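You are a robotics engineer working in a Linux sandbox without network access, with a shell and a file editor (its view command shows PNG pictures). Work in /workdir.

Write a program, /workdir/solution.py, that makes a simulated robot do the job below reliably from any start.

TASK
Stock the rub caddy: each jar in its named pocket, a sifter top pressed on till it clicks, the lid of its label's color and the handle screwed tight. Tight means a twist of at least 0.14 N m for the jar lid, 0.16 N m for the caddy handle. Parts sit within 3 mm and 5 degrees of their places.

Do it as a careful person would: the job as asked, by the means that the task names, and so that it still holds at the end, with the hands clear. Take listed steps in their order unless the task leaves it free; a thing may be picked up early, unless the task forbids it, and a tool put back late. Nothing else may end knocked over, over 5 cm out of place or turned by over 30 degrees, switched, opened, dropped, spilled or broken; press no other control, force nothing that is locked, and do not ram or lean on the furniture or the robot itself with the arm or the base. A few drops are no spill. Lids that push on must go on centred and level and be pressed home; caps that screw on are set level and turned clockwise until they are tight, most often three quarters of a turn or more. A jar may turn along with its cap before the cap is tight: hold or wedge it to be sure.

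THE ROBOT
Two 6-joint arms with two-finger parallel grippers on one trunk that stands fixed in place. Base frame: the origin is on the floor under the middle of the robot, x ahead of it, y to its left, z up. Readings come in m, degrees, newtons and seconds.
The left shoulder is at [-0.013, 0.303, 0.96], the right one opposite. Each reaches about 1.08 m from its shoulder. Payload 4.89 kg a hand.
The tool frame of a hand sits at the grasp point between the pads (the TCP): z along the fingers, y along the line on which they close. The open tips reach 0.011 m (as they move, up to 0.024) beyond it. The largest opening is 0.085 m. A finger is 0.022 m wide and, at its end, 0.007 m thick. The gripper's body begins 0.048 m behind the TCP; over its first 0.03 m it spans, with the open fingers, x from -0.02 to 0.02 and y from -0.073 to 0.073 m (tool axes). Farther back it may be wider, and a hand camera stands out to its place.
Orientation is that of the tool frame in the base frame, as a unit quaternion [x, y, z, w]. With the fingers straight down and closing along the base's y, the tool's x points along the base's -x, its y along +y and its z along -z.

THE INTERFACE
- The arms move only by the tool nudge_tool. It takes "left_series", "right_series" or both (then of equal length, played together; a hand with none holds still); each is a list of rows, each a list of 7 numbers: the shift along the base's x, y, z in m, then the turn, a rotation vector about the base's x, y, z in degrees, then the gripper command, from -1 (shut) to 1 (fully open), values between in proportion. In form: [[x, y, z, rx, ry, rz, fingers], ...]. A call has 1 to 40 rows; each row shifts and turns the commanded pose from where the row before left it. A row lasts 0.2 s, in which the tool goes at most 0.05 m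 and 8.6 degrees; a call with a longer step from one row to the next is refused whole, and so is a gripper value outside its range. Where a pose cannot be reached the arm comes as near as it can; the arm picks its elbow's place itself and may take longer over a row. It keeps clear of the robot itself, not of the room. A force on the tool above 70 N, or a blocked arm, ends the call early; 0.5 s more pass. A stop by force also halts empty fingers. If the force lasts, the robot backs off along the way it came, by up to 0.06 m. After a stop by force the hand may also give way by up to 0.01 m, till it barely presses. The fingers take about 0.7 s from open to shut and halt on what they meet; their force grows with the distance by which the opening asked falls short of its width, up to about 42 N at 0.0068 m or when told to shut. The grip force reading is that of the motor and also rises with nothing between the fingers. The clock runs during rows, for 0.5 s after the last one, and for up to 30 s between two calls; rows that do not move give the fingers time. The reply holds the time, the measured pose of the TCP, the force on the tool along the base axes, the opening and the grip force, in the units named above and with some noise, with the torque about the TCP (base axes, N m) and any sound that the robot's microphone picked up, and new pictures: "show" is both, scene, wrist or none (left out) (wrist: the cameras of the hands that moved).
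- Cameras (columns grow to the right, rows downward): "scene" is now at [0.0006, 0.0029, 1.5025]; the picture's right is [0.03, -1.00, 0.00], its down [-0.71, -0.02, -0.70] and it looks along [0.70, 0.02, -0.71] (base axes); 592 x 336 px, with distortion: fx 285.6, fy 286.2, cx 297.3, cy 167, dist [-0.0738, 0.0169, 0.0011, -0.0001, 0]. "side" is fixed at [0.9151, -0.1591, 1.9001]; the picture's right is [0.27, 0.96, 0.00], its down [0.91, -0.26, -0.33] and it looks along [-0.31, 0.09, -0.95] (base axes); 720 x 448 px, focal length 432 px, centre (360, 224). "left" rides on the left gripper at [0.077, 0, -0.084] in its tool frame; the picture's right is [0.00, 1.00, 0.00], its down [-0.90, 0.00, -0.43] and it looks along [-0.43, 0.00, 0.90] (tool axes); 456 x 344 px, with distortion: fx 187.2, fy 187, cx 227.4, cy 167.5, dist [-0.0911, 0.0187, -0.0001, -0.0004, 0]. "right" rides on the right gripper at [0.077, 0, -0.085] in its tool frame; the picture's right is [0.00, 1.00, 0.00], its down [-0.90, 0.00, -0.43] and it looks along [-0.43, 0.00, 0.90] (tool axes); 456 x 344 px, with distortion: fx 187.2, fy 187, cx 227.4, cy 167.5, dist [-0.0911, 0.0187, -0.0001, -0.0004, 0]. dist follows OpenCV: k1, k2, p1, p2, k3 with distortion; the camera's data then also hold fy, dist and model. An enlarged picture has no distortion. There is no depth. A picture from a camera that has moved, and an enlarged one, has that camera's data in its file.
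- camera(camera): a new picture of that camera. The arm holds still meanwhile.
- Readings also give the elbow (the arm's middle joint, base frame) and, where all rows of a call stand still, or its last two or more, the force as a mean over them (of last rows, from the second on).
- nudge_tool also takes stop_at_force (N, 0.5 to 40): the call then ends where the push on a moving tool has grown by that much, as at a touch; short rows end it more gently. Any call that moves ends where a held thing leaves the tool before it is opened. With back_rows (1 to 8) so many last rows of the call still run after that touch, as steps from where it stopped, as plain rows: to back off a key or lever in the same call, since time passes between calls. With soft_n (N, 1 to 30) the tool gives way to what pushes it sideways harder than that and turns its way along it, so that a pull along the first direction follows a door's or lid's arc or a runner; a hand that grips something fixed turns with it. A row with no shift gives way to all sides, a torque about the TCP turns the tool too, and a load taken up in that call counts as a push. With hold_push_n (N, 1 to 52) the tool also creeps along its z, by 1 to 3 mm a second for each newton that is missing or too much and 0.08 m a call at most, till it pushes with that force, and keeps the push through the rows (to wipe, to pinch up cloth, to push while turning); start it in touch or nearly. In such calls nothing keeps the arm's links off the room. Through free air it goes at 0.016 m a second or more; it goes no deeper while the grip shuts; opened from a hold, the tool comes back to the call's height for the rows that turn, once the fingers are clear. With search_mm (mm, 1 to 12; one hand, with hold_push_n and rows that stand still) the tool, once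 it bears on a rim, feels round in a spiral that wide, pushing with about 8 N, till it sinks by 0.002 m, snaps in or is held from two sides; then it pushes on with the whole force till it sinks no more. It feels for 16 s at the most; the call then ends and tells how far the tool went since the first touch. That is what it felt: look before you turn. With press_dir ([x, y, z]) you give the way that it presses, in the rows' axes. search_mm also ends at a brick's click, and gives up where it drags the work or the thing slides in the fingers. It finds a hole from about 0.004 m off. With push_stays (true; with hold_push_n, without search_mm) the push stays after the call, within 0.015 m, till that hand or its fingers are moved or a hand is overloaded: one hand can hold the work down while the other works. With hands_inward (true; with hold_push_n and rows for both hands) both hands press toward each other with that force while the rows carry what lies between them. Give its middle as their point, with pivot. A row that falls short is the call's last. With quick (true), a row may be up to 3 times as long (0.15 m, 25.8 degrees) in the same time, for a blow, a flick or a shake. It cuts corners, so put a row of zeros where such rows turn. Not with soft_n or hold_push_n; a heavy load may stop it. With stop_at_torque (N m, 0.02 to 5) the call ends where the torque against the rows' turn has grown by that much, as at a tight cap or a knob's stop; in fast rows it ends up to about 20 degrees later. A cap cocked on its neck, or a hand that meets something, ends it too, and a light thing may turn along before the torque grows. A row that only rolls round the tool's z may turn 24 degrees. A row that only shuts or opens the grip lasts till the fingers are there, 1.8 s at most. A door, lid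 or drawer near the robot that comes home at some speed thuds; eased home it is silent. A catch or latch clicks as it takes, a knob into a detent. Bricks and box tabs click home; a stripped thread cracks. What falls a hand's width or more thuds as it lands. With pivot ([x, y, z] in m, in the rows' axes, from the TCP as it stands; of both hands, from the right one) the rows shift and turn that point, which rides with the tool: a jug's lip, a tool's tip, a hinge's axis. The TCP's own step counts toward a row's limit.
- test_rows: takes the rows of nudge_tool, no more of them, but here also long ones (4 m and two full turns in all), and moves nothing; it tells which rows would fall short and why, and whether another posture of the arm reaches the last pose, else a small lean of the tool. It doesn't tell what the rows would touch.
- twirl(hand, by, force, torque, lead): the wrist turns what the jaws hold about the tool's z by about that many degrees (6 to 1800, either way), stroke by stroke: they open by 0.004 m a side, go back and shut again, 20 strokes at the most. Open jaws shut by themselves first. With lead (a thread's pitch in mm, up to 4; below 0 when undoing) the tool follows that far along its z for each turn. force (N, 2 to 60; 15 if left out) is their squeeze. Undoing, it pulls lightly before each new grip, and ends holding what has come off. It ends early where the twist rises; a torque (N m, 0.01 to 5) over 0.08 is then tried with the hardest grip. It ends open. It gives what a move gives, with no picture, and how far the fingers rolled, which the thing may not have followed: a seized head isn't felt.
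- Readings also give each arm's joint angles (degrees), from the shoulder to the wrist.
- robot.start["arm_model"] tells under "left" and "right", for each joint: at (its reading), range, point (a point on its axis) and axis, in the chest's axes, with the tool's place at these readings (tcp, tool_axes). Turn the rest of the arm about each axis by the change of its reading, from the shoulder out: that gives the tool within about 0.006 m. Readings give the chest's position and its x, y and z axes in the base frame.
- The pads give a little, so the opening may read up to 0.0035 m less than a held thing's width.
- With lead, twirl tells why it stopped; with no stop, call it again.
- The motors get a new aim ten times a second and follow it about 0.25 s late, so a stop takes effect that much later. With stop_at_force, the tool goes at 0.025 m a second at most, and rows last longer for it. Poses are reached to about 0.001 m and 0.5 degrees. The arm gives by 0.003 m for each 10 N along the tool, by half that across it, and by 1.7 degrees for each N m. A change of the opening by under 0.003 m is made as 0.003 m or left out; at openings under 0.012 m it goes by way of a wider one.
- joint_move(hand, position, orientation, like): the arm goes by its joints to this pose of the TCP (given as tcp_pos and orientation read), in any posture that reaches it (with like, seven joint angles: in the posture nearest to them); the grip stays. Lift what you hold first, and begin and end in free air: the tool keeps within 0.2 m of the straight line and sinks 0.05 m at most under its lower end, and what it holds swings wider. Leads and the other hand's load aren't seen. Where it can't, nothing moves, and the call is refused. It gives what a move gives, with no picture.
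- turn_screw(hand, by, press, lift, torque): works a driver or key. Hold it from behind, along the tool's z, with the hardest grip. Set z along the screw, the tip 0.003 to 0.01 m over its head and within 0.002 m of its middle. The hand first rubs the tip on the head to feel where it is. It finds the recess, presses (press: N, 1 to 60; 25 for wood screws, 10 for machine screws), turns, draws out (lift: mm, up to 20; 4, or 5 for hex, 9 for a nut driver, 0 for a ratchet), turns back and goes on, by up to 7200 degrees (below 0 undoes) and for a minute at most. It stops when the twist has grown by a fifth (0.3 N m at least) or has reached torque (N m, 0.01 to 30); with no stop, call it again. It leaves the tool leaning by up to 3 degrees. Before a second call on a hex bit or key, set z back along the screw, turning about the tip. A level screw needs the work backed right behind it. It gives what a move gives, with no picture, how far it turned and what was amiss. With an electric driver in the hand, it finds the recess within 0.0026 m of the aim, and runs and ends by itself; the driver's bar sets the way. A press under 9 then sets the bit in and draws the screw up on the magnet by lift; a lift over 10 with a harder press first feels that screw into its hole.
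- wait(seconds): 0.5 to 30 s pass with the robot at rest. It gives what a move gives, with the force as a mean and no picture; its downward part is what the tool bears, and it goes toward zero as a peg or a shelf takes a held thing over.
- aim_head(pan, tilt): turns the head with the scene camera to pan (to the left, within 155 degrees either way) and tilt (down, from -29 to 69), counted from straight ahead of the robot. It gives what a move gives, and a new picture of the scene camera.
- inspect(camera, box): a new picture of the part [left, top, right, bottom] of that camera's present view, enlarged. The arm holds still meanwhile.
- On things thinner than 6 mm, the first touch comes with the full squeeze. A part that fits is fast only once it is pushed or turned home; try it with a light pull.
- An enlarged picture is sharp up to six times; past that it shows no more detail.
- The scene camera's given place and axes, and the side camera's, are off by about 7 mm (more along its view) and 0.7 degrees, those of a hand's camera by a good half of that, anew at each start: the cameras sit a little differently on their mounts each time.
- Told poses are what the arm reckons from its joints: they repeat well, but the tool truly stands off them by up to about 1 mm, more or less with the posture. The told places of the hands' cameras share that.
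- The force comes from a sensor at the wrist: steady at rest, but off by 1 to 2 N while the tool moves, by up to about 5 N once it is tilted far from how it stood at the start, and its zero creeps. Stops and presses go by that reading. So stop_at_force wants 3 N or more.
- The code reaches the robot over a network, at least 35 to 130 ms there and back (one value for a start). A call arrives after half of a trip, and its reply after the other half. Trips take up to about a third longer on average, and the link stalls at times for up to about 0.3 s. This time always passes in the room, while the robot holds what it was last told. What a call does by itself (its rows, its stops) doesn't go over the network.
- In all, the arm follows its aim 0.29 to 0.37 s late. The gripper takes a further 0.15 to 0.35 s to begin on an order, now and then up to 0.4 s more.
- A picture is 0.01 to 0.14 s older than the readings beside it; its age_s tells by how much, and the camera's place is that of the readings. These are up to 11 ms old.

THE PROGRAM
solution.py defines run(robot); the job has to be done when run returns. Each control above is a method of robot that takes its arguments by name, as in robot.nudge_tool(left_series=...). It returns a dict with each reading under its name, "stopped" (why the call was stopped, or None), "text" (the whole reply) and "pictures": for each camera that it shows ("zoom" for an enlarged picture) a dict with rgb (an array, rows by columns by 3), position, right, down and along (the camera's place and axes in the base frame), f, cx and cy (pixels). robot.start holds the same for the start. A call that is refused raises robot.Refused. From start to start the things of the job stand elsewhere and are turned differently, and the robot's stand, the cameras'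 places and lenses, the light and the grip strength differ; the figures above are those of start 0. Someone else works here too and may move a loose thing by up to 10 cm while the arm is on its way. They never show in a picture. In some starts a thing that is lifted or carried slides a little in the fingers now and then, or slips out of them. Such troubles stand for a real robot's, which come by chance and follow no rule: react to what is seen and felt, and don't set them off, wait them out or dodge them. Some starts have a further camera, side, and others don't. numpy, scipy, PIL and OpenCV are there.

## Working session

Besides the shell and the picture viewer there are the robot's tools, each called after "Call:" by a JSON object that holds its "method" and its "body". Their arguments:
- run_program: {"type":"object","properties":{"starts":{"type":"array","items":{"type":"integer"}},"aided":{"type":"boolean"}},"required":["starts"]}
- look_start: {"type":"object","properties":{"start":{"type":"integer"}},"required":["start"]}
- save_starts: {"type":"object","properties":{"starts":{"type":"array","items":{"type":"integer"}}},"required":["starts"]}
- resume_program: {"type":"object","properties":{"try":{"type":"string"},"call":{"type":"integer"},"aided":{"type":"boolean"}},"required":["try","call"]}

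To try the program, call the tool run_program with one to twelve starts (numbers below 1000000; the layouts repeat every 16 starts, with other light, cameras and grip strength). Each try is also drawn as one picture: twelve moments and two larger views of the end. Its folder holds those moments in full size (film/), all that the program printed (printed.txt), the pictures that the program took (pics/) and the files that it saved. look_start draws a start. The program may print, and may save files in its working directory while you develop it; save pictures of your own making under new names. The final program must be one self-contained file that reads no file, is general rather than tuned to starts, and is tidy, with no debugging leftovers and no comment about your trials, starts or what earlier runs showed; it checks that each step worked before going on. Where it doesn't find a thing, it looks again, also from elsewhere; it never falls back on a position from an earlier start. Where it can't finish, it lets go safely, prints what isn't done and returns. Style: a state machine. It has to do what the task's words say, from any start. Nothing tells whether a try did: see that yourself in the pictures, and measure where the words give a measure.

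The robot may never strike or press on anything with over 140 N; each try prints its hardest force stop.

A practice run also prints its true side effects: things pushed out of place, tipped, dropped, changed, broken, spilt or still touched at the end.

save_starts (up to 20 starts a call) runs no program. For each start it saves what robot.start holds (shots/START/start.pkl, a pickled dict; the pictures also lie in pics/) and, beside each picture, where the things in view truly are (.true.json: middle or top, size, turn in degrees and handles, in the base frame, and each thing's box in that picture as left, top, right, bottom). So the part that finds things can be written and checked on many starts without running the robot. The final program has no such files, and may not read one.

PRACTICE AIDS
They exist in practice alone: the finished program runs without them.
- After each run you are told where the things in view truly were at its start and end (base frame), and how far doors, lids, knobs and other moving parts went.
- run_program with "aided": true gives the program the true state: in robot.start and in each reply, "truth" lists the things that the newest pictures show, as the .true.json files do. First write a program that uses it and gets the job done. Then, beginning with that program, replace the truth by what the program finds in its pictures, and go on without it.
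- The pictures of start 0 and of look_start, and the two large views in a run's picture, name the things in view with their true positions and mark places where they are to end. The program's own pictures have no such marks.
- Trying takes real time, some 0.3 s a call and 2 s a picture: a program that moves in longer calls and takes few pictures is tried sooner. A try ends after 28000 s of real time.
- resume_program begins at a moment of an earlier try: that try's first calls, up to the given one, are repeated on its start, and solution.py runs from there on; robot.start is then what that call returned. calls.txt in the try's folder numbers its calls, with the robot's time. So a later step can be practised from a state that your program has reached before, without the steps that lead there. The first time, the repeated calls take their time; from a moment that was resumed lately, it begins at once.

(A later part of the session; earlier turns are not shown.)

```bash
cd /workdir; cat dev/src/b_world.py
```

```text
# ---------------------------------------------------------------------------------------------- the things

# Solids as (round, half length, half width, bottom, top), for keeping clear of them.
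SOLIDS = {
    "caddy": [(False, CADDY_SIZE[0] / 2, CADDY_SIZE[1] / 2, 0.0, CADDY_SIZE[2])],
    "jar": [(False, JAR_WIDTH / 2, JAR_WIDTH / 2, 0.0, JAR_SHOULDER), (True, 0.018, 0.018, 0.0, JAR_HEIGHT)],
    "sifter": [(True, SIFTER_RADIUS, SIFTER_RADIUS, 0.0, SIFTER_HEIGHT)],
    "lid": [(True, LID_RADIUS, LID_RADIUS, 0.0, LID_HEIGHT)],
    "handle": [(True, 0.015, 0.015, 0.0, 0.024), (True, 0.008, 0.008, 0.0, 0.133), (True, 0.015, 0.015, 0.108, 0.133)],
}
# Where each part's bottom ends, above the counter.
SEAT_HEIGHT = {"jar": POCKET_FLOOR, "sifter": 0.102, "lid": 0.095, "handle": CADDY_SIZE[2]}
KNOB = 0.1195                        # the middle of the handle's knob, from its foot


@dataclass(eq=False)
class Thing:
    """A part: the middle of its bottom, and its turn. With a pitch of 90 it lies with its bottom towards yaw."""
    kind: str
    at: np.ndarray
    yaw: float = 0.0
    pitch: float = 0.0
    colour: str = ""
    score: float = 0.0               # how well the pictures bear it out
    spin: float = 0.0                # about its own axis

    @property
    def axes(self):
        return turn(self.yaw, self.pitch) @ turn(self.spin)

    @property
    def length(self):
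        return max(solid[4] for solid in SOLIDS[self.kind])

    @property
    def radius(self):
        return max(solid[1] for solid in SOLIDS[self.kind])

    @property
    def middle(self):
        return self.point([0.0, 0.0, self.length / 2])

    @property
    def upright(self):
        return abs(self.pitch) < 30.0

    def point(self, offset):
        return self.at + np.asarray(offset) @ self.axes.T

    def gap(self, points):
        """The distance of each point from the thing, below 0 inside it."""
        local = (points - self.at) @ self.axes
        gaps = []
        for is_round, half_x, half_y, bottom, top in SOLIDS[self.kind]:
            sides = ([np.hypot(local[..., 0], local[..., 1]) - half_x] if is_round
                     else [abs(local[..., 0]) - half_x, abs(local[..., 1]) - half_y])
            sides = np.array(sides + [abs(local[..., 2] - (bottom + top) / 2) - (top - bottom) / 2])
            gaps.append(np.linalg.norm(np.maximum(sides, 0), axis=0) + np.minimum(sides.max(axis=0), 0))
        return np.min(gaps, axis=0)

    def spine(self):
        return self.point(np.outer(np.linspace(0, self.length, 7), UP))


def seat_of(caddy, kind, pocket):
    """The part as it is to end."""
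    along = 0.0 if kind == "handle" else POCKET_ALONG[pocket]
    return Thing(kind, caddy.point([along, POCKET_ACROSS, SEAT_HEIGHT[kind]]), caddy.yaw)


@dataclass(frozen=True)
class Grip:
    """How a part sits in the fingers: its bottom in the tool frame, and the tool's tilt at which it is upright."""
    offset: np.ndarray
    lean: float
    width: float

    def pose(self, point, yaw, pitch=0.0):
        return Pose.placing(self.offset, point, yaw, self.lean + pitch)


def grasp(thing, yaw, tilt, spot):
    """The pose and grip that take the thing by its body, or the handle by its "knob" or "shaft"."""
    pitch = thing.pitch if abs(wrap(yaw - thing.yaw)) < 90 else -thing.pitch
    width = {"knob": 2 * HANDLE_RADIUS, "shaft": 0.0155}.get(spot, 2 * thing.radius)
    if thing.kind == "jar" and thing.upright:
        pose = Pose(thing.point([0.0, 0.0, 0.076]), yaw, tilt)
    else:
        held_at = {"knob": KNOB, "shaft": 0.068}.get(spot, 0.066 if thing.kind == "jar" else thing.length / 2)
        centre = thing.point([0.0, 0.0, held_at])
        lying = abs(abs(pitch) - 90) < 30
        lowest = centre[2] - 0.013 if lying else centre[2] - thing.length / 2 + (0.006 if thing.kind == "lid" else 0.002)
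        edge = math.copysign(0.011 if lying else 0.008, tilt) if tilt else 0.0
        height = max(lowest, COUNTER + 0.002) + (0.011 - abs(edge)) * abs(math.sin(math.radians(tilt)))
        pose = Pose.placing(np.array([edge, 0.0, tip_length(width)]), np.array([*centre[:2], height]), yaw, tilt)
    return pose, Grip(pose.offset(thing.at), wrap(tilt - pitch), width)


def hand_outline(opening):
    """Points on the hand's surface in the tool frame, and which of them belong to the pads."""
    tip, half = tip_length(opening), opening / 2
    pads = [(x, side * (half + thick), tip - back) for side in (-1, 1) for x in (-0.011, 0.0, 0.011)
            for back, thick in ((0.0, 0.0), (0.0, 0.007), (0.012, 0.008), (0.025, 0.011), (0.037, 0.015))]
    body = [(x, side * y, z) for side in (-1, 1) for x in (-0.02, 0.0, 0.02)
            for y, z in ((half + 0.030, tip - 0.050), (half + 0.015, tip - 0.046), (0.012, -0.048), (0.0, -0.048))]
    body += [(x, y, z) for x in (-0.012, 0.012) for y in (-0.065, 0.065) for z in (-0.065, -0.09)]
    body += [(*(0.038 * heading(angle)[:2]), z) for angle in range(0, 360, 30) for z in (-0.075, -0.11, -0.15)]
    body += list(itertools.product((0.045, 0.065, 0.083, 0.101), (-0.018, 0.0, 0.018), (-0.12, -0.086)))
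    body += list(itertools.product((-0.053,), (-0.02, 0.02), (-0.125, -0.083)))
    return np.array(pads + body), np.arange(len(pads) + len(body)) < len(pads)


def clearance(side, pose, opening, obstacles, target=None):
    """The least gap between the arm and the counter or the obstacles; -1 if the pose is out of reach."""
    stance = posture(side, pose)
    if stance is None:
        return -1.0
    outline, is_pad = hand_outline(opening)
    points = np.vstack([pose.point(outline), stance.links])
    girth = np.r_[np.zeros(len(outline)), np.full(len(stance.links), 0.055)]
    is_body = np.r_[~is_pad, np.ones(len(stance.links), bool)]
    least = (points[:, 2] - girth - COUNTER)[is_body].min()
    if points[:, 2].min() < COUNTER + 0.001:
        return -1.0
    for thing in obstacles:
        if flat_distance(thing.at, pose.at) < 0.45:
            least = min(least, (thing.gap(points) - girth).min())
    if target is not None:
        least = min(least, (target.gap(points) - girth)[is_body].min())
    return float(least)


# ---------------------------------------------------------------------------------------------- planning

SIDES = ("left", "right")
TILTS = (20.0, 0.0, 30.0, 37.0, 45.0)
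TAKING_ROOM, LEAVING_ROOM = 0.013, 0.007     # how much wider than the part the fingers stand


@dataclass
class Plan:
    """One carry: how the part is taken, and how the hand stands where it is put."""
    side: str
    spot: str
    pick: Pose
    grip: Grip
    goal: Thing
    yaw: float
    cost: float
    seats: bool = True


def tightness(gap):
    """A cost that grows as a gap shrinks."""
    return math.inf if gap < 0.0015 else max(0.0, 0.012 - gap) * 100


def off_heading(side, pose):
    return abs(wrap(pose.yaw - bearing(pose.at - arm_base(side))))


def best_pick(side, thing, tilt, spot, obstacles, lean=None):
    """The cheapest (cost, pose, grip) that takes the thing with this tilt, and with this lean if one is asked."""
    if abs(abs(thing.pitch) - 90) < 30:
        yaws = thing.yaw + np.array([0.0, 180.0])
    else:
        yaws = thing.yaw + np.arange(0.0, 360.0, 90.0 if thing.kind == "jar" else 12.0)
    best = (math.inf, None, None)
    for yaw in yaws:
        pose, grip = grasp(thing, yaw, tilt, spot)
        if lean is not None and abs(wrap(grip.lean - lean)) > 15:
            continue
        cost = off_heading(side, pose) / 150
        if cost < best[0] and posture(side, pose.shifted(0.035 * UP)):
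            cost += tightness(clearance(side, pose, grip.width + TAKING_ROOM, obstacles, thing))
            if cost < best[0]:
                best = (cost, pose, grip)
    return best


def stroke_range(side, grip, goal, yaw, obstacles):
    """The yaws round this one through which the hand can turn a seated cap or handle."""
    def free(angle):
        return (clearance(side, grip.pose(goal.at, angle), grip.width + LEAVING_ROOM, obstacles) > 0.002
                and posture(side, grip.pose(goal.at + 0.008 * UP, angle)).slack > 0.005
                if posture(side, grip.pose(goal.at + 0.008 * UP, angle)) else False)
    low = high = yaw
    while yaw - low < 100 and free(low - 5):
        low -= 5
    while high - yaw < 100 and free(high + 5):
        high += 5
    return low, high


def best_put(side, grip, goal, obstacles, seats):
    """The cheapest (cost, yaw) with which the hand brings the held part to goal."""
    if not seats:
        yaws = np.arange(0.0, 360.0, 30.0) if goal.upright else [goal.yaw]
    elif goal.kind == "jar":
        yaws = goal.yaw + np.arange(0.0, 360.0, 90.0)
    else:
        yaws = goal.yaw + np.array([side + swing for side in (90.0, 270.0) for swing in (0, -12, 12, -24, 24, -36, 36)])
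    best = (math.inf, None)
    for yaw in yaws:
        pose = grip.pose(goal.at, yaw, goal.pitch)
        above = posture(side, pose.shifted((0.032 if goal.kind != "sifter" else 0.02) * UP))
        cost = off_heading(side, pose) / 150 + (abs(wrap(yaw - goal.yaw - 90, 180)) / 100 if seats else 0.0)
        if above is None or cost >= best[0]:
            continue
        cost += max(0.0, 0.02 - above.slack) * 30 + tightness(clearance(side, pose, grip.width + LEAVING_ROOM, obstacles))
        if cost < best[0]:
            best = (cost, yaw)
    if seats and best[1] is not None and goal.kind in ("lid", "handle"):
        low, high = stroke_range(side, grip, goal, best[1], obstacles)
        best = (best[0] + (40 / (high - low) if high - low >= 45 else math.inf), best[1])
    return best


def plan_seating(thing, goal, obstacles):
    """The cheapest single carry that seats the thing, or None."""
    best = None
    lying = abs(abs(thing.pitch) - 90) < 30
    if not lying and not thing.upright:
        return None
    spot = "knob" if thing.kind == "handle" else "body"
    for side, lean in itertools.product(SIDES, (45.0, 37.0) if lying else TILTS):
        tilt = lean - 90 if lying else lean
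        cost, pick, grip = best_pick(side, thing, tilt, spot, obstacles, lean)
        cost += abs(lean - (45 if lying else 20)) / 60
        if cost < (best.cost if best else math.inf):
            more, yaw = best_put(side, grip, goal, obstacles, True)
            if cost + more < (best.cost if best else math.inf):
                best = Plan(side, spot, pick, grip, goal, yaw, cost + more)
    return best


def plan_shifting(thing, spots, obstacles, usable):
    """A carry to the best free spot of the counter at which usable(thing there) holds, or None."""
    spot = "shaft" if thing.kind == "handle" else "body"
    lying = abs(abs(thing.pitch) - 90) < 30
    tilts = TILTS + (-20.0, -30.0) if thing.upright or thing.kind == "handle" else (-45.0,)
    picks = [(side, tilt, *best_pick(side, thing, tilt, spot, obstacles)) for side in SIDES for tilt in tilts]
    picks = sorted((pick for pick in picks if pick[3]), key=lambda pick: pick[2] + abs(pick[1]) / 60)[:4]
    for place, (side, tilt, cost, pick, grip) in itertools.product(spots, picks):
        for goal in resting(thing, place, side, tilt - grip.lean, lying):
            if min(other.gap(goal.spine()).min() for other in obstacles) < thing.radius + 0.03:
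                continue
            more, yaw = best_put(side, grip, goal, obstacles, False)
            if more < 1.2 and usable(replace(goal, yaw=yaw)):
                return Plan(side, spot, pick, grip, replace(goal, yaw=yaw), yaw, cost + more, seats=False)
    return None


def resting(thing, place, side, pitch, lying):
    """Ways to leave the thing at place: the handle lying, any other part a quarter turn nearer to upright."""
    ahead = bearing(place - arm_base(side))
    if thing.kind == "handle":
        pitch, yaws = math.copysign(90.0, wrap(pitch)), ahead + np.array([0.0, 45, -45, 90, -90, 135, -135])
    elif thing.upright or lying:
        return [replace(thing, at=place, pitch=0.0)]
    else:
        pitch, yaws = -90.0, [ahead]
    return [replace(thing, at=place + thing.radius * UP - turn(yaw, pitch)[:, 2] * thing.length / 2, yaw=yaw, pitch=pitch)
            for yaw in yaws]
```

```bash
cd /workdir; cat dev/src/c_see.py
```

```text
# ---------------------------------------------------------------------------------------------- seeing

# Colours as soft bounds (none, full, full, none) on hue, saturation and value.
ANY = (-2.0, -1.0, 400.0, 401.0)
PALETTE = {
    "red": ((-25, -12, 12, 19), (0.42, 0.56, 2, 3), (0.12, 0.20, 2, 3)),
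    "yellow": ((32, 39, 58, 68), (0.58, 0.70, 2, 3), (0.18, 0.28, 2, 3)),
    "green": ((75, 92, 150, 170), (0.24, 0.36, 2, 3), (0.12, 0.20, 2, 3)),
    "blue": ((195, 207, 235, 250), (0.28, 0.42, 2, 3), (0.14, 0.22, 2, 3)),
    "wood": ((19, 26, 42, 50), (0.28, 0.38, 0.68, 0.80), (0.20, 0.32, 2, 3)),
    "brown": ((8, 14, 28, 33), (0.28, 0.42, 0.78, 0.90), (0.04, 0.09, 0.70, 0.88)),
    "white": (ANY, (-2, -1, 0.24, 0.36), (0.32, 0.44, 2, 3)),
    "grey": (ANY, (-2, -1, 0.26, 0.42), ANY),
    "dark": (ANY, ANY, (-2, -1, 0.28, 0.42)),
}


def likeness(rgb, colour):
    """How much each pixel has that colour, from 0 to 1."""
    hue, saturation, value = cv2.split(cv2.cvtColor(rgb, cv2.COLOR_RGB2HSV))
    channels = (np.where(hue > 300, hue - 360, hue), saturation, value)
    return np.prod([np.interp(channel, bounds, (0, 1, 1, 0)) for channel, bounds in zip(channels, PALETTE[colour])],
                   axis=0).astype(np.float32)


class View:
    """A picture without distortion, and the camera that took it. mount corrects the camera's told place."""

    def __init__(self, picture, mount=np.zeros(6)):
        rgb = np.asarray(picture["rgb"], np.float32)[..., :3] / 255
        self.told = np.array(picture["position"], float), np.column_stack([picture[key] for key in ("right", "down", "along")])
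        self.f, self.centre = picture["f"], np.array([picture["cx"], picture["cy"]]) - 0.5
        self.blind = np.zeros(rgb.shape[:2], np.uint8)
        if picture.get("dist") is not None:
            told = np.array([[self.f, 0, self.centre[0]], [0, picture.get("fy", self.f), self.centre[1]], [0, 0, 1]])
            size = np.round(1.5 * np.array(rgb.shape[1::-1])).astype(int)
            self.f, self.centre = 1.33 * self.f, 1.5 * self.centre
            plain = np.array([[self.f, 0, self.centre[0]], [0, self.f, self.centre[1]], [0, 0, 1]])
            columns, rows = cv2.initUndistortRectifyMap(told, np.array(picture["dist"], float), None, plain, tuple(size), cv2.CV_32FC1)
            self.blind = cv2.remap(self.blind, columns, rows, cv2.INTER_NEAREST, borderValue=1)
            rgb = np.clip(cv2.remap(rgb, columns, rows, cv2.INTER_CUBIC), 0, 1)
        self.rgb = cv2.GaussianBlur(rgb, (0, 0), 0.6)
        self.blind[[0, -1], :] = self.blind[:, [0, -1]] = 1
        self.maps = {}
        self.remount(mount)

    def remount(self, mount):
        self.mount = mount
        self.position = self.told[0] + self.told[1] @ mount[:3]
        self.axes = self.told[1] @ cv2.Rodrigues(np.array(mount[3:]))[0]

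    def map(self, colour):
        if colour not in self.maps:
            self.maps[colour] = likeness(self.rgb, colour)
        return self.maps[colour]

    def depth(self, points):
        return (points - self.position) @ self.axes[:, 2]

    def project(self, points):
        local = (points - self.position) @ self.axes
        return self.centre + self.f * local[..., :2] / np.maximum(local[..., 2:], 0.01)

    def drop(self, pixels, height):
        """The points at that height which these pixels show."""
        flat = (np.asarray(pixels, float) - self.centre) / self.f
        rays = flat @ self.axes[:, :2].T + self.axes[:, 2]
        return self.position + rays * ((height - self.position[2]) / np.minimum(rays[..., 2:], -0.05))

    def sample(self, image, pixels, beyond=0):
        grid = np.clip(pixels, -9999, 9999).astype(np.float32).reshape(-1, 1, 2) if pixels.ndim < 3 else pixels.astype(np.float32)
        values = cv2.remap(image, grid, None, cv2.INTER_LINEAR, borderValue=beyond)
        return values.reshape(pixels.shape[:-1] + image.shape[2:])

    def paint(self, hulls, mask=None, grow=0.0):
        """A mask of the convex hulls of these sets of points."""
        mask = np.zeros_like(self.blind) if mask is None else mask
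        for points in hulls:
            if self.depth(points).max() > 0.02:
                corners = cv2.convexHull(np.round(16 * self.project(points)).astype(np.int32))
                cv2.fillConvexPoly(mask, corners, 1, shift=4)
                if grow:
                    margin = round(2 * grow * self.f / max(0.05, self.depth(points).mean()))
                    cv2.polylines(mask, [corners], True, 1, max(1, margin), shift=4)
        return mask


@dataclass
class Patch:
    """A convex piece of a thing that shows in one colour. A flat one is seen only from the side that it faces."""
    colour: str
    points: np.ndarray
    facing: tuple = None


def ring(radius, height, x=0.0, y=0.0, count=32):
    angles = np.arange(count) * 2 * np.pi / count
    return np.column_stack([x + radius * np.cos(angles), y + radius * np.sin(angles), np.full(count, height)])


def block(xs, ys, zs):
    return np.array(list(itertools.product(xs, ys, zs)), float)


def turned_piece(colour, profile):
    return Patch(colour, np.vstack([ring(radius, height) for radius, height in profile]))


def caddy_patches():
    (half_length, half_width, _), top = CADDY_SIZE / 2, CADDY_SIZE[2]
    patches = [Patch("wood", block((-half_length, half_length), (-half_width, half_width), (0.0, top))),
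               Patch("grey", np.vstack([ring(STUD_RADIUS, height, 0.0, POCKET_ACROSS, 16) for height in (top, top + STUD_HEIGHT)]))]
    for along in POCKET_ALONG:
        span = (along - NAME_HALF_LENGTH, along + NAME_HALF_LENGTH)
        patches.append(Patch("white", block(span, NAME_ACROSS, (top,)), (0, 0, 1)))
    return patches


def jar_patches(colour):
    label = block((LABEL_OUT,), (-LABEL_HALF_WIDTH, LABEL_HALF_WIDTH), LABEL_SPAN)
    return [Patch(colour, label @ turn(yaw).T, tuple(heading(yaw))) for yaw in (0, 90, 180, 270)]


def sifter_patches():
    holes = [np.zeros(3)] + [HOLE_RING * heading(angle) for angle in range(0, 360, 60)]
    return ([turned_piece("white", SIFTER_PROFILE)]
            + [Patch("dark", ring(HOLE_RADIUS, SIFTER_HEIGHT, x, y, 12), (0, 0, 1)) for x, y, _ in holes])


def patches_of(thing):
    if thing.kind == "handle":
        return [turned_piece("brown", piece) for piece in HANDLE_PIECES]
    if thing.kind == "lid":
        return [turned_piece(thing.colour, LID_PROFILE)]
    return jar_patches(thing.colour) if thing.kind == "jar" else sifter_patches() if thing.kind == "sifter" else caddy_patches()


def shown(view, thing):
    """The patches of the thing that are turned to the camera."""
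    def faces(patch):
        sight = view.position - thing.point(patch.points.mean(axis=0))
        return patch.facing is None or thing.axes @ patch.facing @ sight > 0.22 * np.linalg.norm(sight)
    return [patch for patch in patches_of(thing) if faces(patch) and view.depth(thing.point(patch.points)).min() > 0.02]


class Outline:
    """Points on the edges of a thing's patches, where one view shows them."""

    def __init__(self, view, thing):
        self.view = view
        patches = shown(view, thing)
        projected = [view.project(thing.point(patch.points)).astype(np.float32) for patch in patches]
        orders = [cv2.convexHull(pixels, returnPoints=False)[:, 0] for pixels in projected]
        points, normals, colours = [np.zeros((0, 3))], [np.zeros((0, 2))], []
        for patch, pixels, order in zip(patches, projected, orders):
            order = np.r_[order, order[0]]
            sides = np.diff(pixels[order], axis=0)
            way = np.r_[0, np.cumsum(np.linalg.norm(sides, axis=1))]
            count = int(np.clip(way[-1] / 4, 8, 160 if thing.kind == "caddy" else 80))
            stops = (np.arange(count) + 0.5) * way[-1] / count
            on_edge = np.column_stack([np.interp(stops, way, patch.points[order, axis]) for axis in range(3)])
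            outward = sides[np.searchsorted(way, stops) - 1] @ [[0, -1], [1, 0]]
            keep = np.ones(count, bool)
            for other, other_pixels, other_order in zip(patches, projected, orders):
                if other is not patch and other.colour == patch.colour and other.facing is None:
                    keep &= [cv2.pointPolygonTest(other_pixels[other_order], tuple(pixel), True) < -1.5
                             for pixel in view.project(thing.point(on_edge))]
            points.append(on_edge[keep])
            normals.append((outward / np.linalg.norm(outward, axis=1, keepdims=True))[keep])
            colours += [patch.colour] * int(keep.sum())
        self.points, self.normals, self.colours = np.vstack(points), np.vstack(normals), np.array(colours)
        self.pixels = view.project(thing.point(self.points))
        self.scale = view.f / max(0.03, float(view.depth(thing.middle)))       # pixels to the metre
        self.band = float(np.clip(0.0012 * self.scale, 1.5, 4.0))

    def likeness(self, pixels):
        """How much the pixels (a row for each edge point) have the colour of their edge's patch."""
        values = np.zeros(pixels.shape[:-1], np.float32)
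        for colour in set(self.colours):
            values[self.colours == colour] = self.view.sample(self.view.map(colour), pixels[self.colours == colour])
        return values

    def best_shift(self, reach):
        """The shift in the picture that suits the outline best, and how well it does."""
        step = max(1.0, self.band * 0.7, reach * self.scale / 14)
        count = math.ceil(reach * self.scale / step)
        shifts = step * block(range(-count, count + 1), range(-count, count + 1), (0,))[:, :2]
        at, out = self.pixels[:, None] + shifts, 1.2 * max(self.band, step) * self.normals[:, None]
        merit = ((self.likeness(at - out) - self.likeness(at + out)) * (self.view.sample(self.view.blind, at, 1) == 0)).sum(axis=0)
        merit *= 1 - 0.1 * (np.linalg.norm(shifts, axis=1) / (count * step + 1)) ** 2
        return shifts[np.argmax(merit)], float(merit.max())

    def find_edges(self, reach):
        """Look across the outline for the true edges: sets where they are and how much each counts."""
        view, side = self.view, round(2 * self.band)
        count = round(2 * max(1.5, reach * self.scale))
        offsets = 0.5 * np.arange(-count - 2 * side, count + 2 * side + 1)
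        across = self.pixels[:, None] + offsets[:, None] * self.normals[:, None]
        like = cv2.blur(self.likeness(across), (2 * (side // 2) + 1, 1))
        slope = np.linalg.norm(np.gradient(view.sample(view.rgb, across), axis=1), axis=2)
        middle = np.arange(2 * side, len(offsets) - 2 * side)
        contrast = (0.25 + 0.75 * like[:, middle - side - 1]) * (1.0 - 0.7 * like[:, middle + side + 1])
        merit = np.sqrt(slope[:, middle]) * contrast * (1 - 0.3 * (offsets[middle] / offsets[middle[-1]]) ** 2)
        best = merit.argmax(axis=1)[:, None]
        peak = middle[best] + np.arange(-3, 4)
        steep = np.take_along_axis(slope, peak, axis=1)
        share = np.maximum(steep - 0.5 * steep.max(axis=1, keepdims=True), 1e-9)
        self.edges = self.pixels + ((share * offsets[peak]).sum(axis=1) / share.sum(axis=1))[:, None] * self.normals
        self.seen = view.sample(view.blind, across[:, [middle[0] - side, len(offsets) // 2, middle[-1] + side]], 1).max(axis=1) == 0
        self.weights = self.seen * np.take_along_axis(contrast, best, axis=1)[:, 0] * np.clip(steep.max(axis=1) / 0.02, 0, 1)

    def misses(self, thing):
        """How far the thing's edges lie off those that were found, in pixels."""
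        return ((self.view.project(thing.point(self.points)) - self.edges) * self.normals).sum(axis=1)


def fit(views, guess, leeway, reach=0.008, turns=(0.0,), pivot=None, mount_leeway=None):
    """Move the guess till its edges lie on those of the views.

    leeway is how far it may well be off: sideways, up, in yaw and in pitch. With mount_leeway (place, angle) the
    camera's mount is fitted too. The result's score is the share of its visible edges that are borne out.
    """
    pivot = np.array([0.0, 0.0, guess.length / 2]) if pivot is None else pivot
    spread = np.r_[leeway[0], leeway, np.repeat(mount_leeway, 3) if mount_leeway else []]
    free = np.flatnonzero(spread)
    mount = views[0].mount

    def state(values):
        change = np.zeros(len(spread))
        change[free] = values * spread[free]
        spin = change[3] * (guess.kind == "sifter" and guess.upright)
        thing = replace(guess, yaw=guess.yaw + change[3] - spin, pitch=guess.pitch + change[4], spin=guess.spin + spin)
        thing.at = guess.point(pivot) + change[:3] - thing.axes @ pivot
        for view in views if mount_leeway else ():
            view.remount(mount + change[5:])
        return thing

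    def solve(values, outlines, tolerance):
        def misses(trial):
            thing = state(trial)
            return np.concatenate([outline.misses(thing) / max(0.6, tolerance * outline.scale) for outline in outlines])
        now = misses(values)
        slopes = np.column_stack([(misses(values + 0.01 * unit) - now) / 0.01 for unit in np.eye(len(values))])
        # Neighbouring edge points err alike, so a view counts for no more than a few dozen of them.
        weights = np.concatenate([outline.weights * min(1.0, 40 / (outline.weights.sum() + 1)) for outline in outlines])
        step = np.zeros(len(values))
        for _ in range(8):
            weighed = slopes.T * weights / (1 + (now + slopes @ step) ** 2)
            step = np.linalg.solve(weighed @ slopes + np.eye(len(values)), -weighed @ now - values)
        return values + step

    def outlines_at(values):
        outlines = [Outline(view, state(values)) for view in views]
        return [outline for outline in outlines if len(outline.points)]

    best = (-1.0, None, [])
    for yaw in turns:
        values = np.where(free == 3, yaw / max(spread[3], 1e-9), 0.0)
        outlines, merit = outlines_at(values), 0.0
        for outline in outlines:
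            shift, gain = outline.best_shift(reach)
            outline.edges, outline.weights = outline.pixels + shift, np.full(len(outline.points), max(gain, 0.0) / len(outline.points))
            merit += gain
        best = max(best, (merit, values, outlines), key=lambda entry: entry[0])
    _, values, outlines = best
    if not outlines:
        return replace(guess, score=0.0)
    values = solve(values, outlines, 0.002)
    for span in np.geomspace(min(0.007, 0.06 * guess.radius + 0.003), 0.001, 5):
        outlines = outlines_at(values)
        if not outlines:
            return replace(guess, score=0.0)
        for outline in outlines:
            outline.find_edges(span)
        values = solve(values, outlines, span / 3)
    thing = state(values)
    borne_out = sum(((abs(outline.misses(thing)) < max(1.0, 0.0006 * outline.scale)) & (outline.weights > 0.28)).sum() for outline in outlines)
    thing.score = float(borne_out / max(30, sum(outline.seen.sum() for outline in outlines)))
    fit.last = outlines
    return thing


def hand_hulls(opening):
    """The fingers, their links and the palm as sets of points in the tool frame."""
    tip, half = tip_length(opening), opening / 2
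    hulls = [block((-0.036, 0.036), (-0.05, 0.05), (-0.075, -0.058))]
    for side in (-1, 1):
        hulls.append(block((-0.011, 0.011), (side * half, side * (half + 0.008)), (tip - 0.038, tip)))
        hulls.append(np.vstack([block((-0.014, 0.014), (side * half, side * (half + 0.022)), (tip - 0.036,)),
                                block((-0.008, 0.008), (side * (half + 0.012),), (tip - 0.018,)),
                                block((-0.020, 0.020), (side * 0.006, side * 0.074), (-0.062,))]))
    return hulls


def hulls_of(thing):
    """Convex sets of points that cover the thing."""
    return [thing.point(np.vstack([ring(half_x, bottom, count=16), ring(half_x, top, count=16)]) if is_round
                        else block((-half_x, half_x), (-half_y, half_y), (bottom, top)))
            for is_round, half_x, half_y, bottom, top in SOLIDS[thing.kind]]
```

```bash
cd /workdir; cat dev/src/c_eyes.py; cat dev/src/c_truth.py
```

```text
def caddy_places(view, count=3):
    """Where the view shows a bar of pale wood of the caddy's size on a darker ground, the likeliest first."""
    cell, height = 0.006, COUNTER + 0.7 * CADDY_SIZE[2]
    xs, ys = np.arange(-0.3, 1.4, cell), np.arange(-1.3, 1.3, cell)
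    ground = np.stack([*np.meshgrid(xs, ys), np.full((len(ys), len(xs)), height)], axis=-1)
    pixels = view.project(ground)
    in_view = (view.sample(view.blind, pixels, 1) == 0) & (view.depth(ground) > 0.05)
    wood = view.sample(view.map("wood"), pixels) * in_view
    shifts = cell * np.stack(np.meshgrid(np.arange(-42, 43), np.arange(-42, 43)), axis=-1)
    yaws, merits = np.arange(0.0, 180.0, 4.0), []
    for yaw in yaws:
        beyond = (abs(shifts @ turn(yaw)[:2, :2]) - CADDY_SIZE[:2] / 2).max(axis=-1)
        inside, around = beyond < 0, (beyond > 0.02) & (beyond < 0.055)
        merits.append(cv2.filter2D(wood, -1, inside / inside.sum() - 1.5 * around / around.sum(), borderType=cv2.BORDER_CONSTANT))
    best, turned, places = np.max(merits, axis=0), np.argmax(merits, axis=0), []
    while len(places) < count and best.max() > 0.12:
        row, column = np.unravel_index(best.argmax(), best.shape)
        places.append(Thing("caddy", np.array([xs[column], ys[row], COUNTER]), yaws[turned[row, column]], score=float(best.max())))
        cv2.circle(best, (int(column), int(row)), 25, 0, -1)
    return places


def word_likeness(view, thing, corner, along, down):
    """How much the print on a rectangle of the thing looks like each of the names."""
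    columns, rows = np.meshgrid(np.linspace(0, 1, 160), np.linspace(0, 1, 48))
    pixels = view.project(thing.point(corner + columns[..., None] * along + rows[..., None] * down))
    if view.sample(view.blind, pixels, 1).any():
        return np.zeros(len(NAMES))
    colours = view.sample(view.rgb, pixels)
    paper = np.median(np.vstack([colours[0], colours[-1]]), axis=0)

    def cropped(ink):
        rows, columns = (np.flatnonzero(ink.max(axis=axis) > 0.5 * np.percentile(ink, 98)) for axis in (1, 0))
        ink = cv2.resize(ink[rows[0]:rows[-1] + 1, columns[0]:columns[-1] + 1], (96, 24), interpolation=cv2.INTER_AREA)
        return cv2.GaussianBlur(ink, (0, 0), 1.6).ravel()

    seen = cropped(np.linalg.norm(colours - paper, axis=2) + 1e-6 * columns.astype(np.float32))
    printed = [cv2.putText(np.zeros((90, 420), np.float32), name, (10, 65), cv2.FONT_HERSHEY_SIMPLEX, 2.2, 1.0, 8) for name in NAMES]
    return np.array([np.corrcoef(seen, cropped(word))[0, 1] for word in printed])


def blobs(view, mask, least, most):
    """The pixels of each blob of the mask whose area, were it on the counter, lies between least and most."""
    mask = cv2.morphologyEx((mask & (view.blind == 0)).astype(np.uint8), cv2.MORPH_CLOSE, np.ones((3, 3), np.uint8))
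    count, labels, stats, centres = cv2.connectedComponentsWithStats(mask)
    for label in range(1, count):
        place = view.drop(centres[label], COUNTER + 0.02)
        if least < stats[label, cv2.CC_STAT_AREA] * (view.depth(place) / view.f) ** 2 < most and flat_distance(place, view.position) < 0.5:
            yield np.argwhere(labels == label)[:, ::-1].astype(float)


def centred(kind, middle, yaw, pitch, colour=""):
    thing = Thing(kind, middle, yaw, pitch, colour)
    return replace(thing, at=middle - thing.axes[:, 2] * thing.length / 2)


def guesses(view, kind, colour, fallen):
    """For each blob that may be such a part, the ways in which the part could stand or lie there."""
    if kind == "handle":
        brown = view.map("brown") > 0.5
        wide = round(0.045 * view.f / (view.position[2] - COUNTER))
        floor = cv2.morphologyEx(cv2.medianBlur(brown.astype(np.uint8), 5), cv2.MORPH_OPEN, cv2.getStructuringElement(cv2.MORPH_ELLIPSE, (wide, wide)))
        for pixels in blobs(view, brown & (cv2.dilate(floor, np.ones((5, 5), np.uint8)) == 0), 0.0005, 0.005):
            points = view.drop(pixels, COUNTER + HANDLE_RADIUS)
            middle = points.mean(axis=0)
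            axis = np.linalg.svd(points - middle, full_matrices=False)[2][0]
            low, high = np.percentile((points - middle) @ axis, [0.5, 99.5])
            places = [(low + high) / 2] if high - low > 0.122 else [low + HANDLE_LENGTH / 2, high - HANDLE_LENGTH / 2]
            if 0.04 < high - low < 0.16:
                yield [centred(kind, middle + place * axis, bearing(axis) + flip, 90.0) for place in places for flip in (0, 180)]
        return
    least, most = {"jar": (0.0001, 0.003), "lid": (0.0005, 0.004), "sifter": (0.0002, 0.003)}[kind]
    for pixels in blobs(view, view.map(colour or "white") > 0.5, least, most):
        def place(height):
            return view.drop(pixels.mean(axis=0), COUNTER + height)
        blank = Thing(kind, np.zeros(3))
        away = bearing(place(0.0) - view.position)
        if kind == "jar":
            label = np.mean(LABEL_SPAN)
            ways = [Thing(kind, place(label) - label * UP + 0.02 * heading(away), away, colour=colour)]
        else:
            ways = [centred(kind, place(blank.length / 2), away, 0.0, colour)]
        if fallen:
            ways.append(centred(kind, place(2 * blank.radius) - blank.radius * UP if kind == "jar" else place(blank.radius), away, 90.0, colour))
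        yield ways


def settle(views, guess, reach, rough=False):
    """Fit a loose part. A rough guess is tried in all its turns."""
    lying = abs(abs(guess.pitch) - 90) < 45
    turns = (0.0,)
    if guess.kind == "sifter" and not lying:
        turns = np.arange(-25.0, 35.0, 10.0)
    elif rough and guess.kind == "jar":
        turns = np.arange(-45.0, 45.0, 15.0)
    elif rough and lying and guess.kind != "handle":
        turns = np.arange(-180.0, 180.0, 20.0)
    leeway = (0.01, 0.004 if lying else 0.002, 0.0 if guess.kind == "lid" and not lying else 30.0, 4.0 * lying)
    return fit(views, guess, leeway, reach, turns)


def fill(view, thing):
    """The share of the thing's coloured faces that shows their colour; None if too little of them is in view."""
    patches = [patch for patch in shown(view, thing) if patch.colour != "dark"]
    mask = view.paint([thing.point(patch.points) for patch in patches]) > 0
    whole = sum(cv2.contourArea(cv2.convexHull(view.project(thing.point(patch.points)).astype(np.float32))) for patch in patches)
    mask &= view.blind == 0
    return float(view.map(patches[0].colour)[mask].mean()) if mask.sum() > max(40, 0.7 * whole) else None


class Eyes:
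    """Takes the pictures and finds the things in them."""

    def __init__(self, robot):
        self.robot = robot
        self.mounts = {}                 # for each hand, how its camera sits off its told place
        self.lenses = {}                 # for each hand, a whole picture and the tool's pose at that time
        self.tag_words = np.zeros((4, len(NAMES)))
        self.jar_words = {colour: np.zeros(len(NAMES)) for colour in COLOURS}

    def pocket_name(self, pocket):
        return NAMES[linear_sum_assignment(-self.tag_words)[1][pocket]]

    def pocket_colour(self, pocket):
        """The colour of the label that bears this pocket's name."""
        colours = linear_sum_assignment(-np.array([self.jar_words[colour] for colour in COLOURS]).T)[1]
        return COLOURS[colours[NAMES.index(self.pocket_name(pocket))]]

    # ------------------------------------------------------------------ pictures

    def look(self, hand, hide=(), at=None, radius=0.0):
        """A view of the hand's camera, enlarged round a point if one is given, and blind to the hand and to hide."""
        tool, axes = hand.measured()
        if at is None:
            picture = self.robot.camera(camera=hand.side)["pictures"][hand.side]
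            self.lenses[hand.side] = picture, tool, axes
        else:
            picture = self.robot.inspect(camera=hand.side, box=self.box(hand, at, radius))["pictures"]["zoom"]
        view = View(picture, self.mounts.get(hand.side, np.zeros(6)))
        view.paint([tool + hull @ axes.T for hull in hand_hulls(hand.width + 0.003)], view.blind, 0.001)
        view.paint([hull for thing in hide for hull in hulls_of(thing)], view.blind, 0.002)
        return view

    def box(self, hand, at, radius):
        """The part of the hand's picture that shows a ball of this radius."""
        picture, tool_then, axes_then = self.lenses[hand.side]
        tool, axes = hand.measured()
        sight = tool_then + axes_then @ ((at - tool) @ axes) - picture["position"]
        local = np.array([sight @ picture[key] for key in ("right", "down", "along")]) - self.mounts.get(hand.side, np.zeros(6))[:3]
        depth = max(local[2], 0.03)
        flat = np.clip(local[:2] / depth, -1.5, 1.5)
        k1, k2 = picture.get("dist", (0.0, 0.0))[:2]
        centre = [picture["cx"], picture["cy"]] + picture["f"] * flat * (1 + k1 * (flat @ flat) + k2 * (flat @ flat) ** 2)
        size = np.array(picture["rgb"].shape[1::-1])
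        half = size / 2 * np.clip(2 * radius * math.sqrt(1 + flat @ flat) * picture["f"] / depth / size[1], 1 / 6, 0.9)
        centre = np.clip(centre, half, size - half)
        return [int(edge) for edge in np.r_[np.ceil(centre - half), np.floor(centre + half)]]

    # ------------------------------------------------------------------ the caddy

    def caddy_from_head(self):
        """Places at which the head camera may be seeing the caddy."""
        return caddy_places(View(self.robot.camera(camera="scene")["pictures"]["scene"]))

    def look_along(self, hand, caddy, hide):
        """A whole view, and close views of the two halves of the caddy."""
        return [self.look(hand, hide)] + [self.look(hand, hide, caddy.point([along, 0.0, 0.025]), 0.075) for along in (-0.095, 0.095)]

    def calibrate(self, side, views, guess):
        """Fit the caddy and the camera's mount to views from several poses; the caddy, or None if it is not there."""
        results = []
        for flip in (0.0, 180.0):
            for view in views:
                view.remount(np.zeros(6))
            caddy = replace(guess, yaw=guess.yaw + flip)
            for reach, some in ((0.04, views[::3]), (0.004, views)):
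                caddy = fit(some, caddy, (0.02, 0.0, 5.0, 0.0), reach, mount_leeway=(0.006, 0.008))
                for view in views:
                    view.remount(some[0].mount)
            results.append((caddy.score, flip, caddy, views[0].mount))
        score, _, caddy, mount = max(results)
        print("   calib", side, [round(r[0], 2) for r in results], (mount * 1000).round(1))
        if score < 0.55:
            return None
        self.mounts[side] = mount
        for view, (pocket, along) in itertools.product(views, enumerate(POCKET_ALONG)):
            view.remount(mount)
            self.tag_words[pocket] += word_likeness(
                view, caddy, np.array([along - NAME_HALF_LENGTH + 0.0015, NAME_ACROSS[1] - 0.0015, CADDY_SIZE[2]]),
                np.array([2 * NAME_HALF_LENGTH - 0.003, 0, 0]), np.array([0, NAME_ACROSS[0] - NAME_ACROSS[1] + 0.003, 0]))
        return caddy

    def caddy_in(self, view, caddy):
        """The caddy where it was or, failing that, wherever the view shows it; None if it does not."""
        leeway = (0.01, 0.0, 3.0, 0.0)
        seen = fit([view], caddy, leeway, 0.012)
        if seen.score < 0.45:
            places = [replace(place, yaw=caddy.yaw + wrap(place.yaw - caddy.yaw, 180.0)) for place in caddy_places(view, 2)]
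            seen = max([seen] + [fit([view], place, leeway, 0.03, (-4.0, 0.0, 4.0)) for place in places], key=lambda thing: thing.score)
        return seen if seen.score > 0.35 else None

    # ------------------------------------------------------------------ the loose parts

    def scan(self, hand, view, wanted, found, fixed, fallen):
        """Add the wanted (kind, colour) parts that the view shows to those found, after a close look at each."""
        for kind, colour in sorted(wanted):
            for ways in guesses(view, kind, colour, fallen):
                if any(thing.score > 0.85 and thing.gap(way.middle) < 0.003 for thing in found for way in ways):
                    continue
                ways = [way for way in (settle([view], way, 0.012, rough=True) for way in ways) if way.score > 0.3]
                if not ways:
                    continue
                best = max(ways, key=lambda way: way.score)
                close = self.look(hand, fixed, best.middle, 0.6 * max(best.length, 0.06))
                thing = max((settle([close], way, 0.005) for way in ways), key=lambda way: way.score)
                thing.score *= min(1.0, (fill(close, thing) or 0.3) / 0.55)
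                print("   scan", kind, colour, thing.at.round(3), round(thing.yaw), round(thing.pitch), round(best.score, 2), round(thing.score, 2))
                if thing.score > 0.45:
                    found.append(thing)
                    if kind == "jar":
                        self.read_jar(close, thing)

    def read_jar(self, view, jar):
        for yaw in (0, 90, 180, 270):
            sight = view.position - jar.middle
            frontal = jar.axes @ heading(yaw) @ sight / np.linalg.norm(sight)
            if frontal > 0.35:
                corner = LABEL_OUT * heading(yaw) + (LABEL_HALF_WIDTH - 0.001) * heading(yaw - 90) + 0.066 * UP
                self.jar_words[jar.colour] += frontal * word_likeness(view, jar, corner, 2 * (LABEL_HALF_WIDTH - 0.001) * heading(yaw + 90), -0.016 * UP)

import pickle
LOG=[]
def things(T):
    out=[]
    for t in T:
        n=t['name']; c=np.array(t.get('centre',[0,0,0]),float); b=np.array([c[0],c[1],t.get('foot_top_z',[0])[0]])
        if n=='rub caddy': out.append(Thing('caddy',b,t['yaw']))
        elif 'rub jar' in n: out.append(Thing('jar',b,t['yaw'],colour={'beef':'red','pork':'blue','chicken':'yellow','lamb':'green'}[n.split()[0]]))
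        elif n=='jar lid': out.append(Thing('lid',b))
        elif n=='sifter top': out.append(Thing('sifter',b))
        elif n=='caddy handle': out.append(Thing('handle',c+.0665*heading(t['yaw']),t['yaw'],90.))
    return out
class Eyes:
    def __init__(s,robot): s.robot=robot; s.mounts={}; s.n=0; s.handle=None
    def pocket_name(s,p): return NAMES[p]
    def pocket_colour(s,p): return ('red','blue','yellow','green')[p]
    def log(s,tag,hand,r,key,**k):
        p=dict(r['pictures'][key]); p['rgb']=cv2.imencode('.png',p['rgb'])[1]
        pickle.dump(dict(tag=tag,side=hand.side if hand else None,pic=p,reply={a:b for a,b in r.items() if a not in('pictures','text')},**k),open('log%03d.pkl'%s.n,'wb')); s.n+=1
    def shot(s,tag,hand,**k):
        r=s.robot.camera(camera=hand.side); s.log(tag,hand,r,hand.side,**k); s.pic=r['pictures'][hand.side]; return r
    def px(s,p,P):
        d=np.asarray(P)-p['position']; z=d@p['along']; x=d@p['right']/z; y=d@p['down']/z; r=x*x+y*y; k=1+p['dist'][0]*r+p['dist'][1]*r*r
        return np.array([p['f']*x*k+p['cx'],p['fy']*y*k+p['cy']]),z
    def zoom(s,tag,hand,P,rad,**k):
        r=s.robot.camera(camera=hand.side); p=r['pictures'][hand.side]; s.log(tag+'_full',hand,r,hand.side,**k)
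        c,z=s.px(p,P); h=rad*p['f']/z; w=h*456/344
        c=np.clip(c,[w,h],[456-w,344-h])
        z=s.robot.inspect(camera=hand.side,box=[int(c[0]-w),int(c[1]-h),int(c[0]+w),int(c[1]+h)]); z.setdefault('truth',r['truth']); s.log(tag,hand,z,'zoom',full_truth=r['truth'],**k); return r
    def find_caddy(s,hands):
        r=s.robot.camera(camera='scene'); s.log('scene',None,r,'scene')
        return [t for t in things(r['truth']+s.robot.start['truth']) if t.kind=='caddy'][0]
    def calibrate(s,hand,caddy):
        s.mounts[hand.side]=1
        facing = caddy.yaw + 90 if heading(caddy.yaw + 90) @ caddy.at > 0 else caddy.yaw - 90
        u=heading(facing+90)*np.clip((arm_base(hand.side)-caddy.at)@heading(facing+90),-.1,.1)
        for sw,tilt,op,z in((-35,10,.085,.21),(35,10,.044,.21),(0,30,.02,.18)):
            hand.travel(within_reach(hand.side,Pose(caddy.at+u+z*UP-.04*heading(facing+sw),facing+sw,tilt)),COUNTER+.2,opening=op)
            s.zoom('calib',hand,hand.point([0,0,0]),max(.03,op*.55),opening=op)
    def view(s,hand):
        r=s.shot('survey',hand); return r
    def caddy_in(s,views,caddy): return [t for v in views for t in things(v['truth']) if t.kind=='caddy'][0]
    def colour(s,p,t):
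        c,z=s.px(p,t.point([0,0,.02])); c=c.round().astype(int)
        if not(0<=c[0]<456 and 0<=c[1]<344): return ''
        r,g,b=p['rgb'][c[1],c[0]].astype(float); m={'red':r-1.3*max(g,b),'green':g-max(r,b),'blue':b-max(r,g),'yellow':min(r,g)-b-30}
        k=max(m,key=m.get); return k if m[k]>15 else ''
    def parts_in(s,views,fixed):
        out=[]
        for v in views:
            for t in things(v['truth']):
                if t.kind=='caddy' or t.at[2]>.915 and fixed[0].gap(t.at[None])[0]<.09 and t.kind!='handle' or t.at[2]<.85: continue
                if t.kind=='lid':
                    t.colour=s.colour(list(v['pictures'].values())[0],t)
                    if not t.colour: continue
                if not any(o.kind==t.kind and flat_distance(o.middle,t.middle)<.01 for o in out): out.append(t)
        print('found',[(t.kind,t.colour) for t in out] if len(out)!=13 else 13); return out
    def refresh(s,hand,loose,fixed):
        r=s.shot('above',hand); return False
    def measure(s,hand,part):
        r=s.zoom('part',hand,part.middle,.045 if part.kind!='handle' else .085,kind=part.kind,colour=part.colour,at=part.at,yaw=part.yaw,pitch=part.pitch)
        c=[t for t in things(r['truth']) if t.kind==part.kind and flat_distance(t.middle,part.middle)<.02]
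        if not c: return None
        t=c[0]
        if t.kind=='handle':
            y=min((t.yaw+k*90 for k in range(4)),key=lambda y:abs(wrap(y-(part.yaw if part.pitch>0 else part.yaw+180))))
            if abs(wrap(y-part.yaw,180))>8: y=part.yaw if part.pitch>0 else part.yaw+180
            m=t.middle; m[2]=max(m[2],.92); t=Thing('handle',m+.0665*heading(y),y,90.)
            if part.pitch<0: t.yaw+=180; t.pitch=-90.
        return t
    def measure_grip(s,hand,part,grip):
        held=Thing(part.kind,hand.point(grip.offset),hand.pose.yaw,hand.pose.tilt-grip.lean)
        r=s.zoom('grip',hand,held.middle,{'jar':.05,'handle':.075}.get(part.kind,.03),kind=part.kind,colour=part.colour,offset=grip.offset,lean=grip.lean)
        c=[t for t in r['truth'] if 'centre' in t and np.linalg.norm(np.array(t['centre'])-held.middle)<.02]
        if c:
            e=np.array(c[0]['centre'])-held.middle; print('      in hand',part.kind,(e*1e3).round(1),'tilt',c[0]['tilt'])
            if np.linalg.norm(e)>.0012: return replace(grip,offset=grip.offset+e@hand.pose.axes)
    def measure_seat(s,hand,caddy,step,obstacles):
        g=seat_of(caddy,step.kind,step.pocket)
        r=s.zoom('seat',hand,g.at+{'jar':.024,'sifter':-.035,'lid':.016,'handle':.01}[step.kind]*UP,{'lid':.035,'sifter':.045}.get(step.kind,.07),kind=step.kind,pocket=step.pocket,caddy=(caddy.at,caddy.yaw))
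        T=things(r['truth']); c=[t for t in T if t.kind=='caddy'][0]; caddy.at,caddy.yaw=c.at,c.yaw
        g=seat_of(caddy,step.kind,step.pocket)
        if step.kind in('sifter','lid'):
            j=[t for t in T if t.kind==('jar' if step.kind=='sifter' else 'sifter') and flat_distance(t.at,g.at)<.01 and t.at[2]<1.02]
            if not j: return None
            g.at[:2]=j[0].at[:2]
        return g
    def is_seated(s,hand,caddy,step,obstacles):
        g=seat_of(caddy,step.kind,step.pocket)
        r=s.zoom('check',hand,g.middle,{'jar':.055,'handle':.09}.get(step.kind,.04),kind=step.kind,pocket=step.pocket,caddy=(caddy.at,caddy.yaw))
        T=things(r['truth']); c=[t for t in T if t.kind=='caddy'][0]; print('      caddy',c.at,c.yaw,[(t['centre'],t['foot_top_z'],t['tilt']) for t in r['truth'] if 'centre' in t and np.linalg.norm(np.array(t['centre'])-g.middle)<.005 ])
        return True
```

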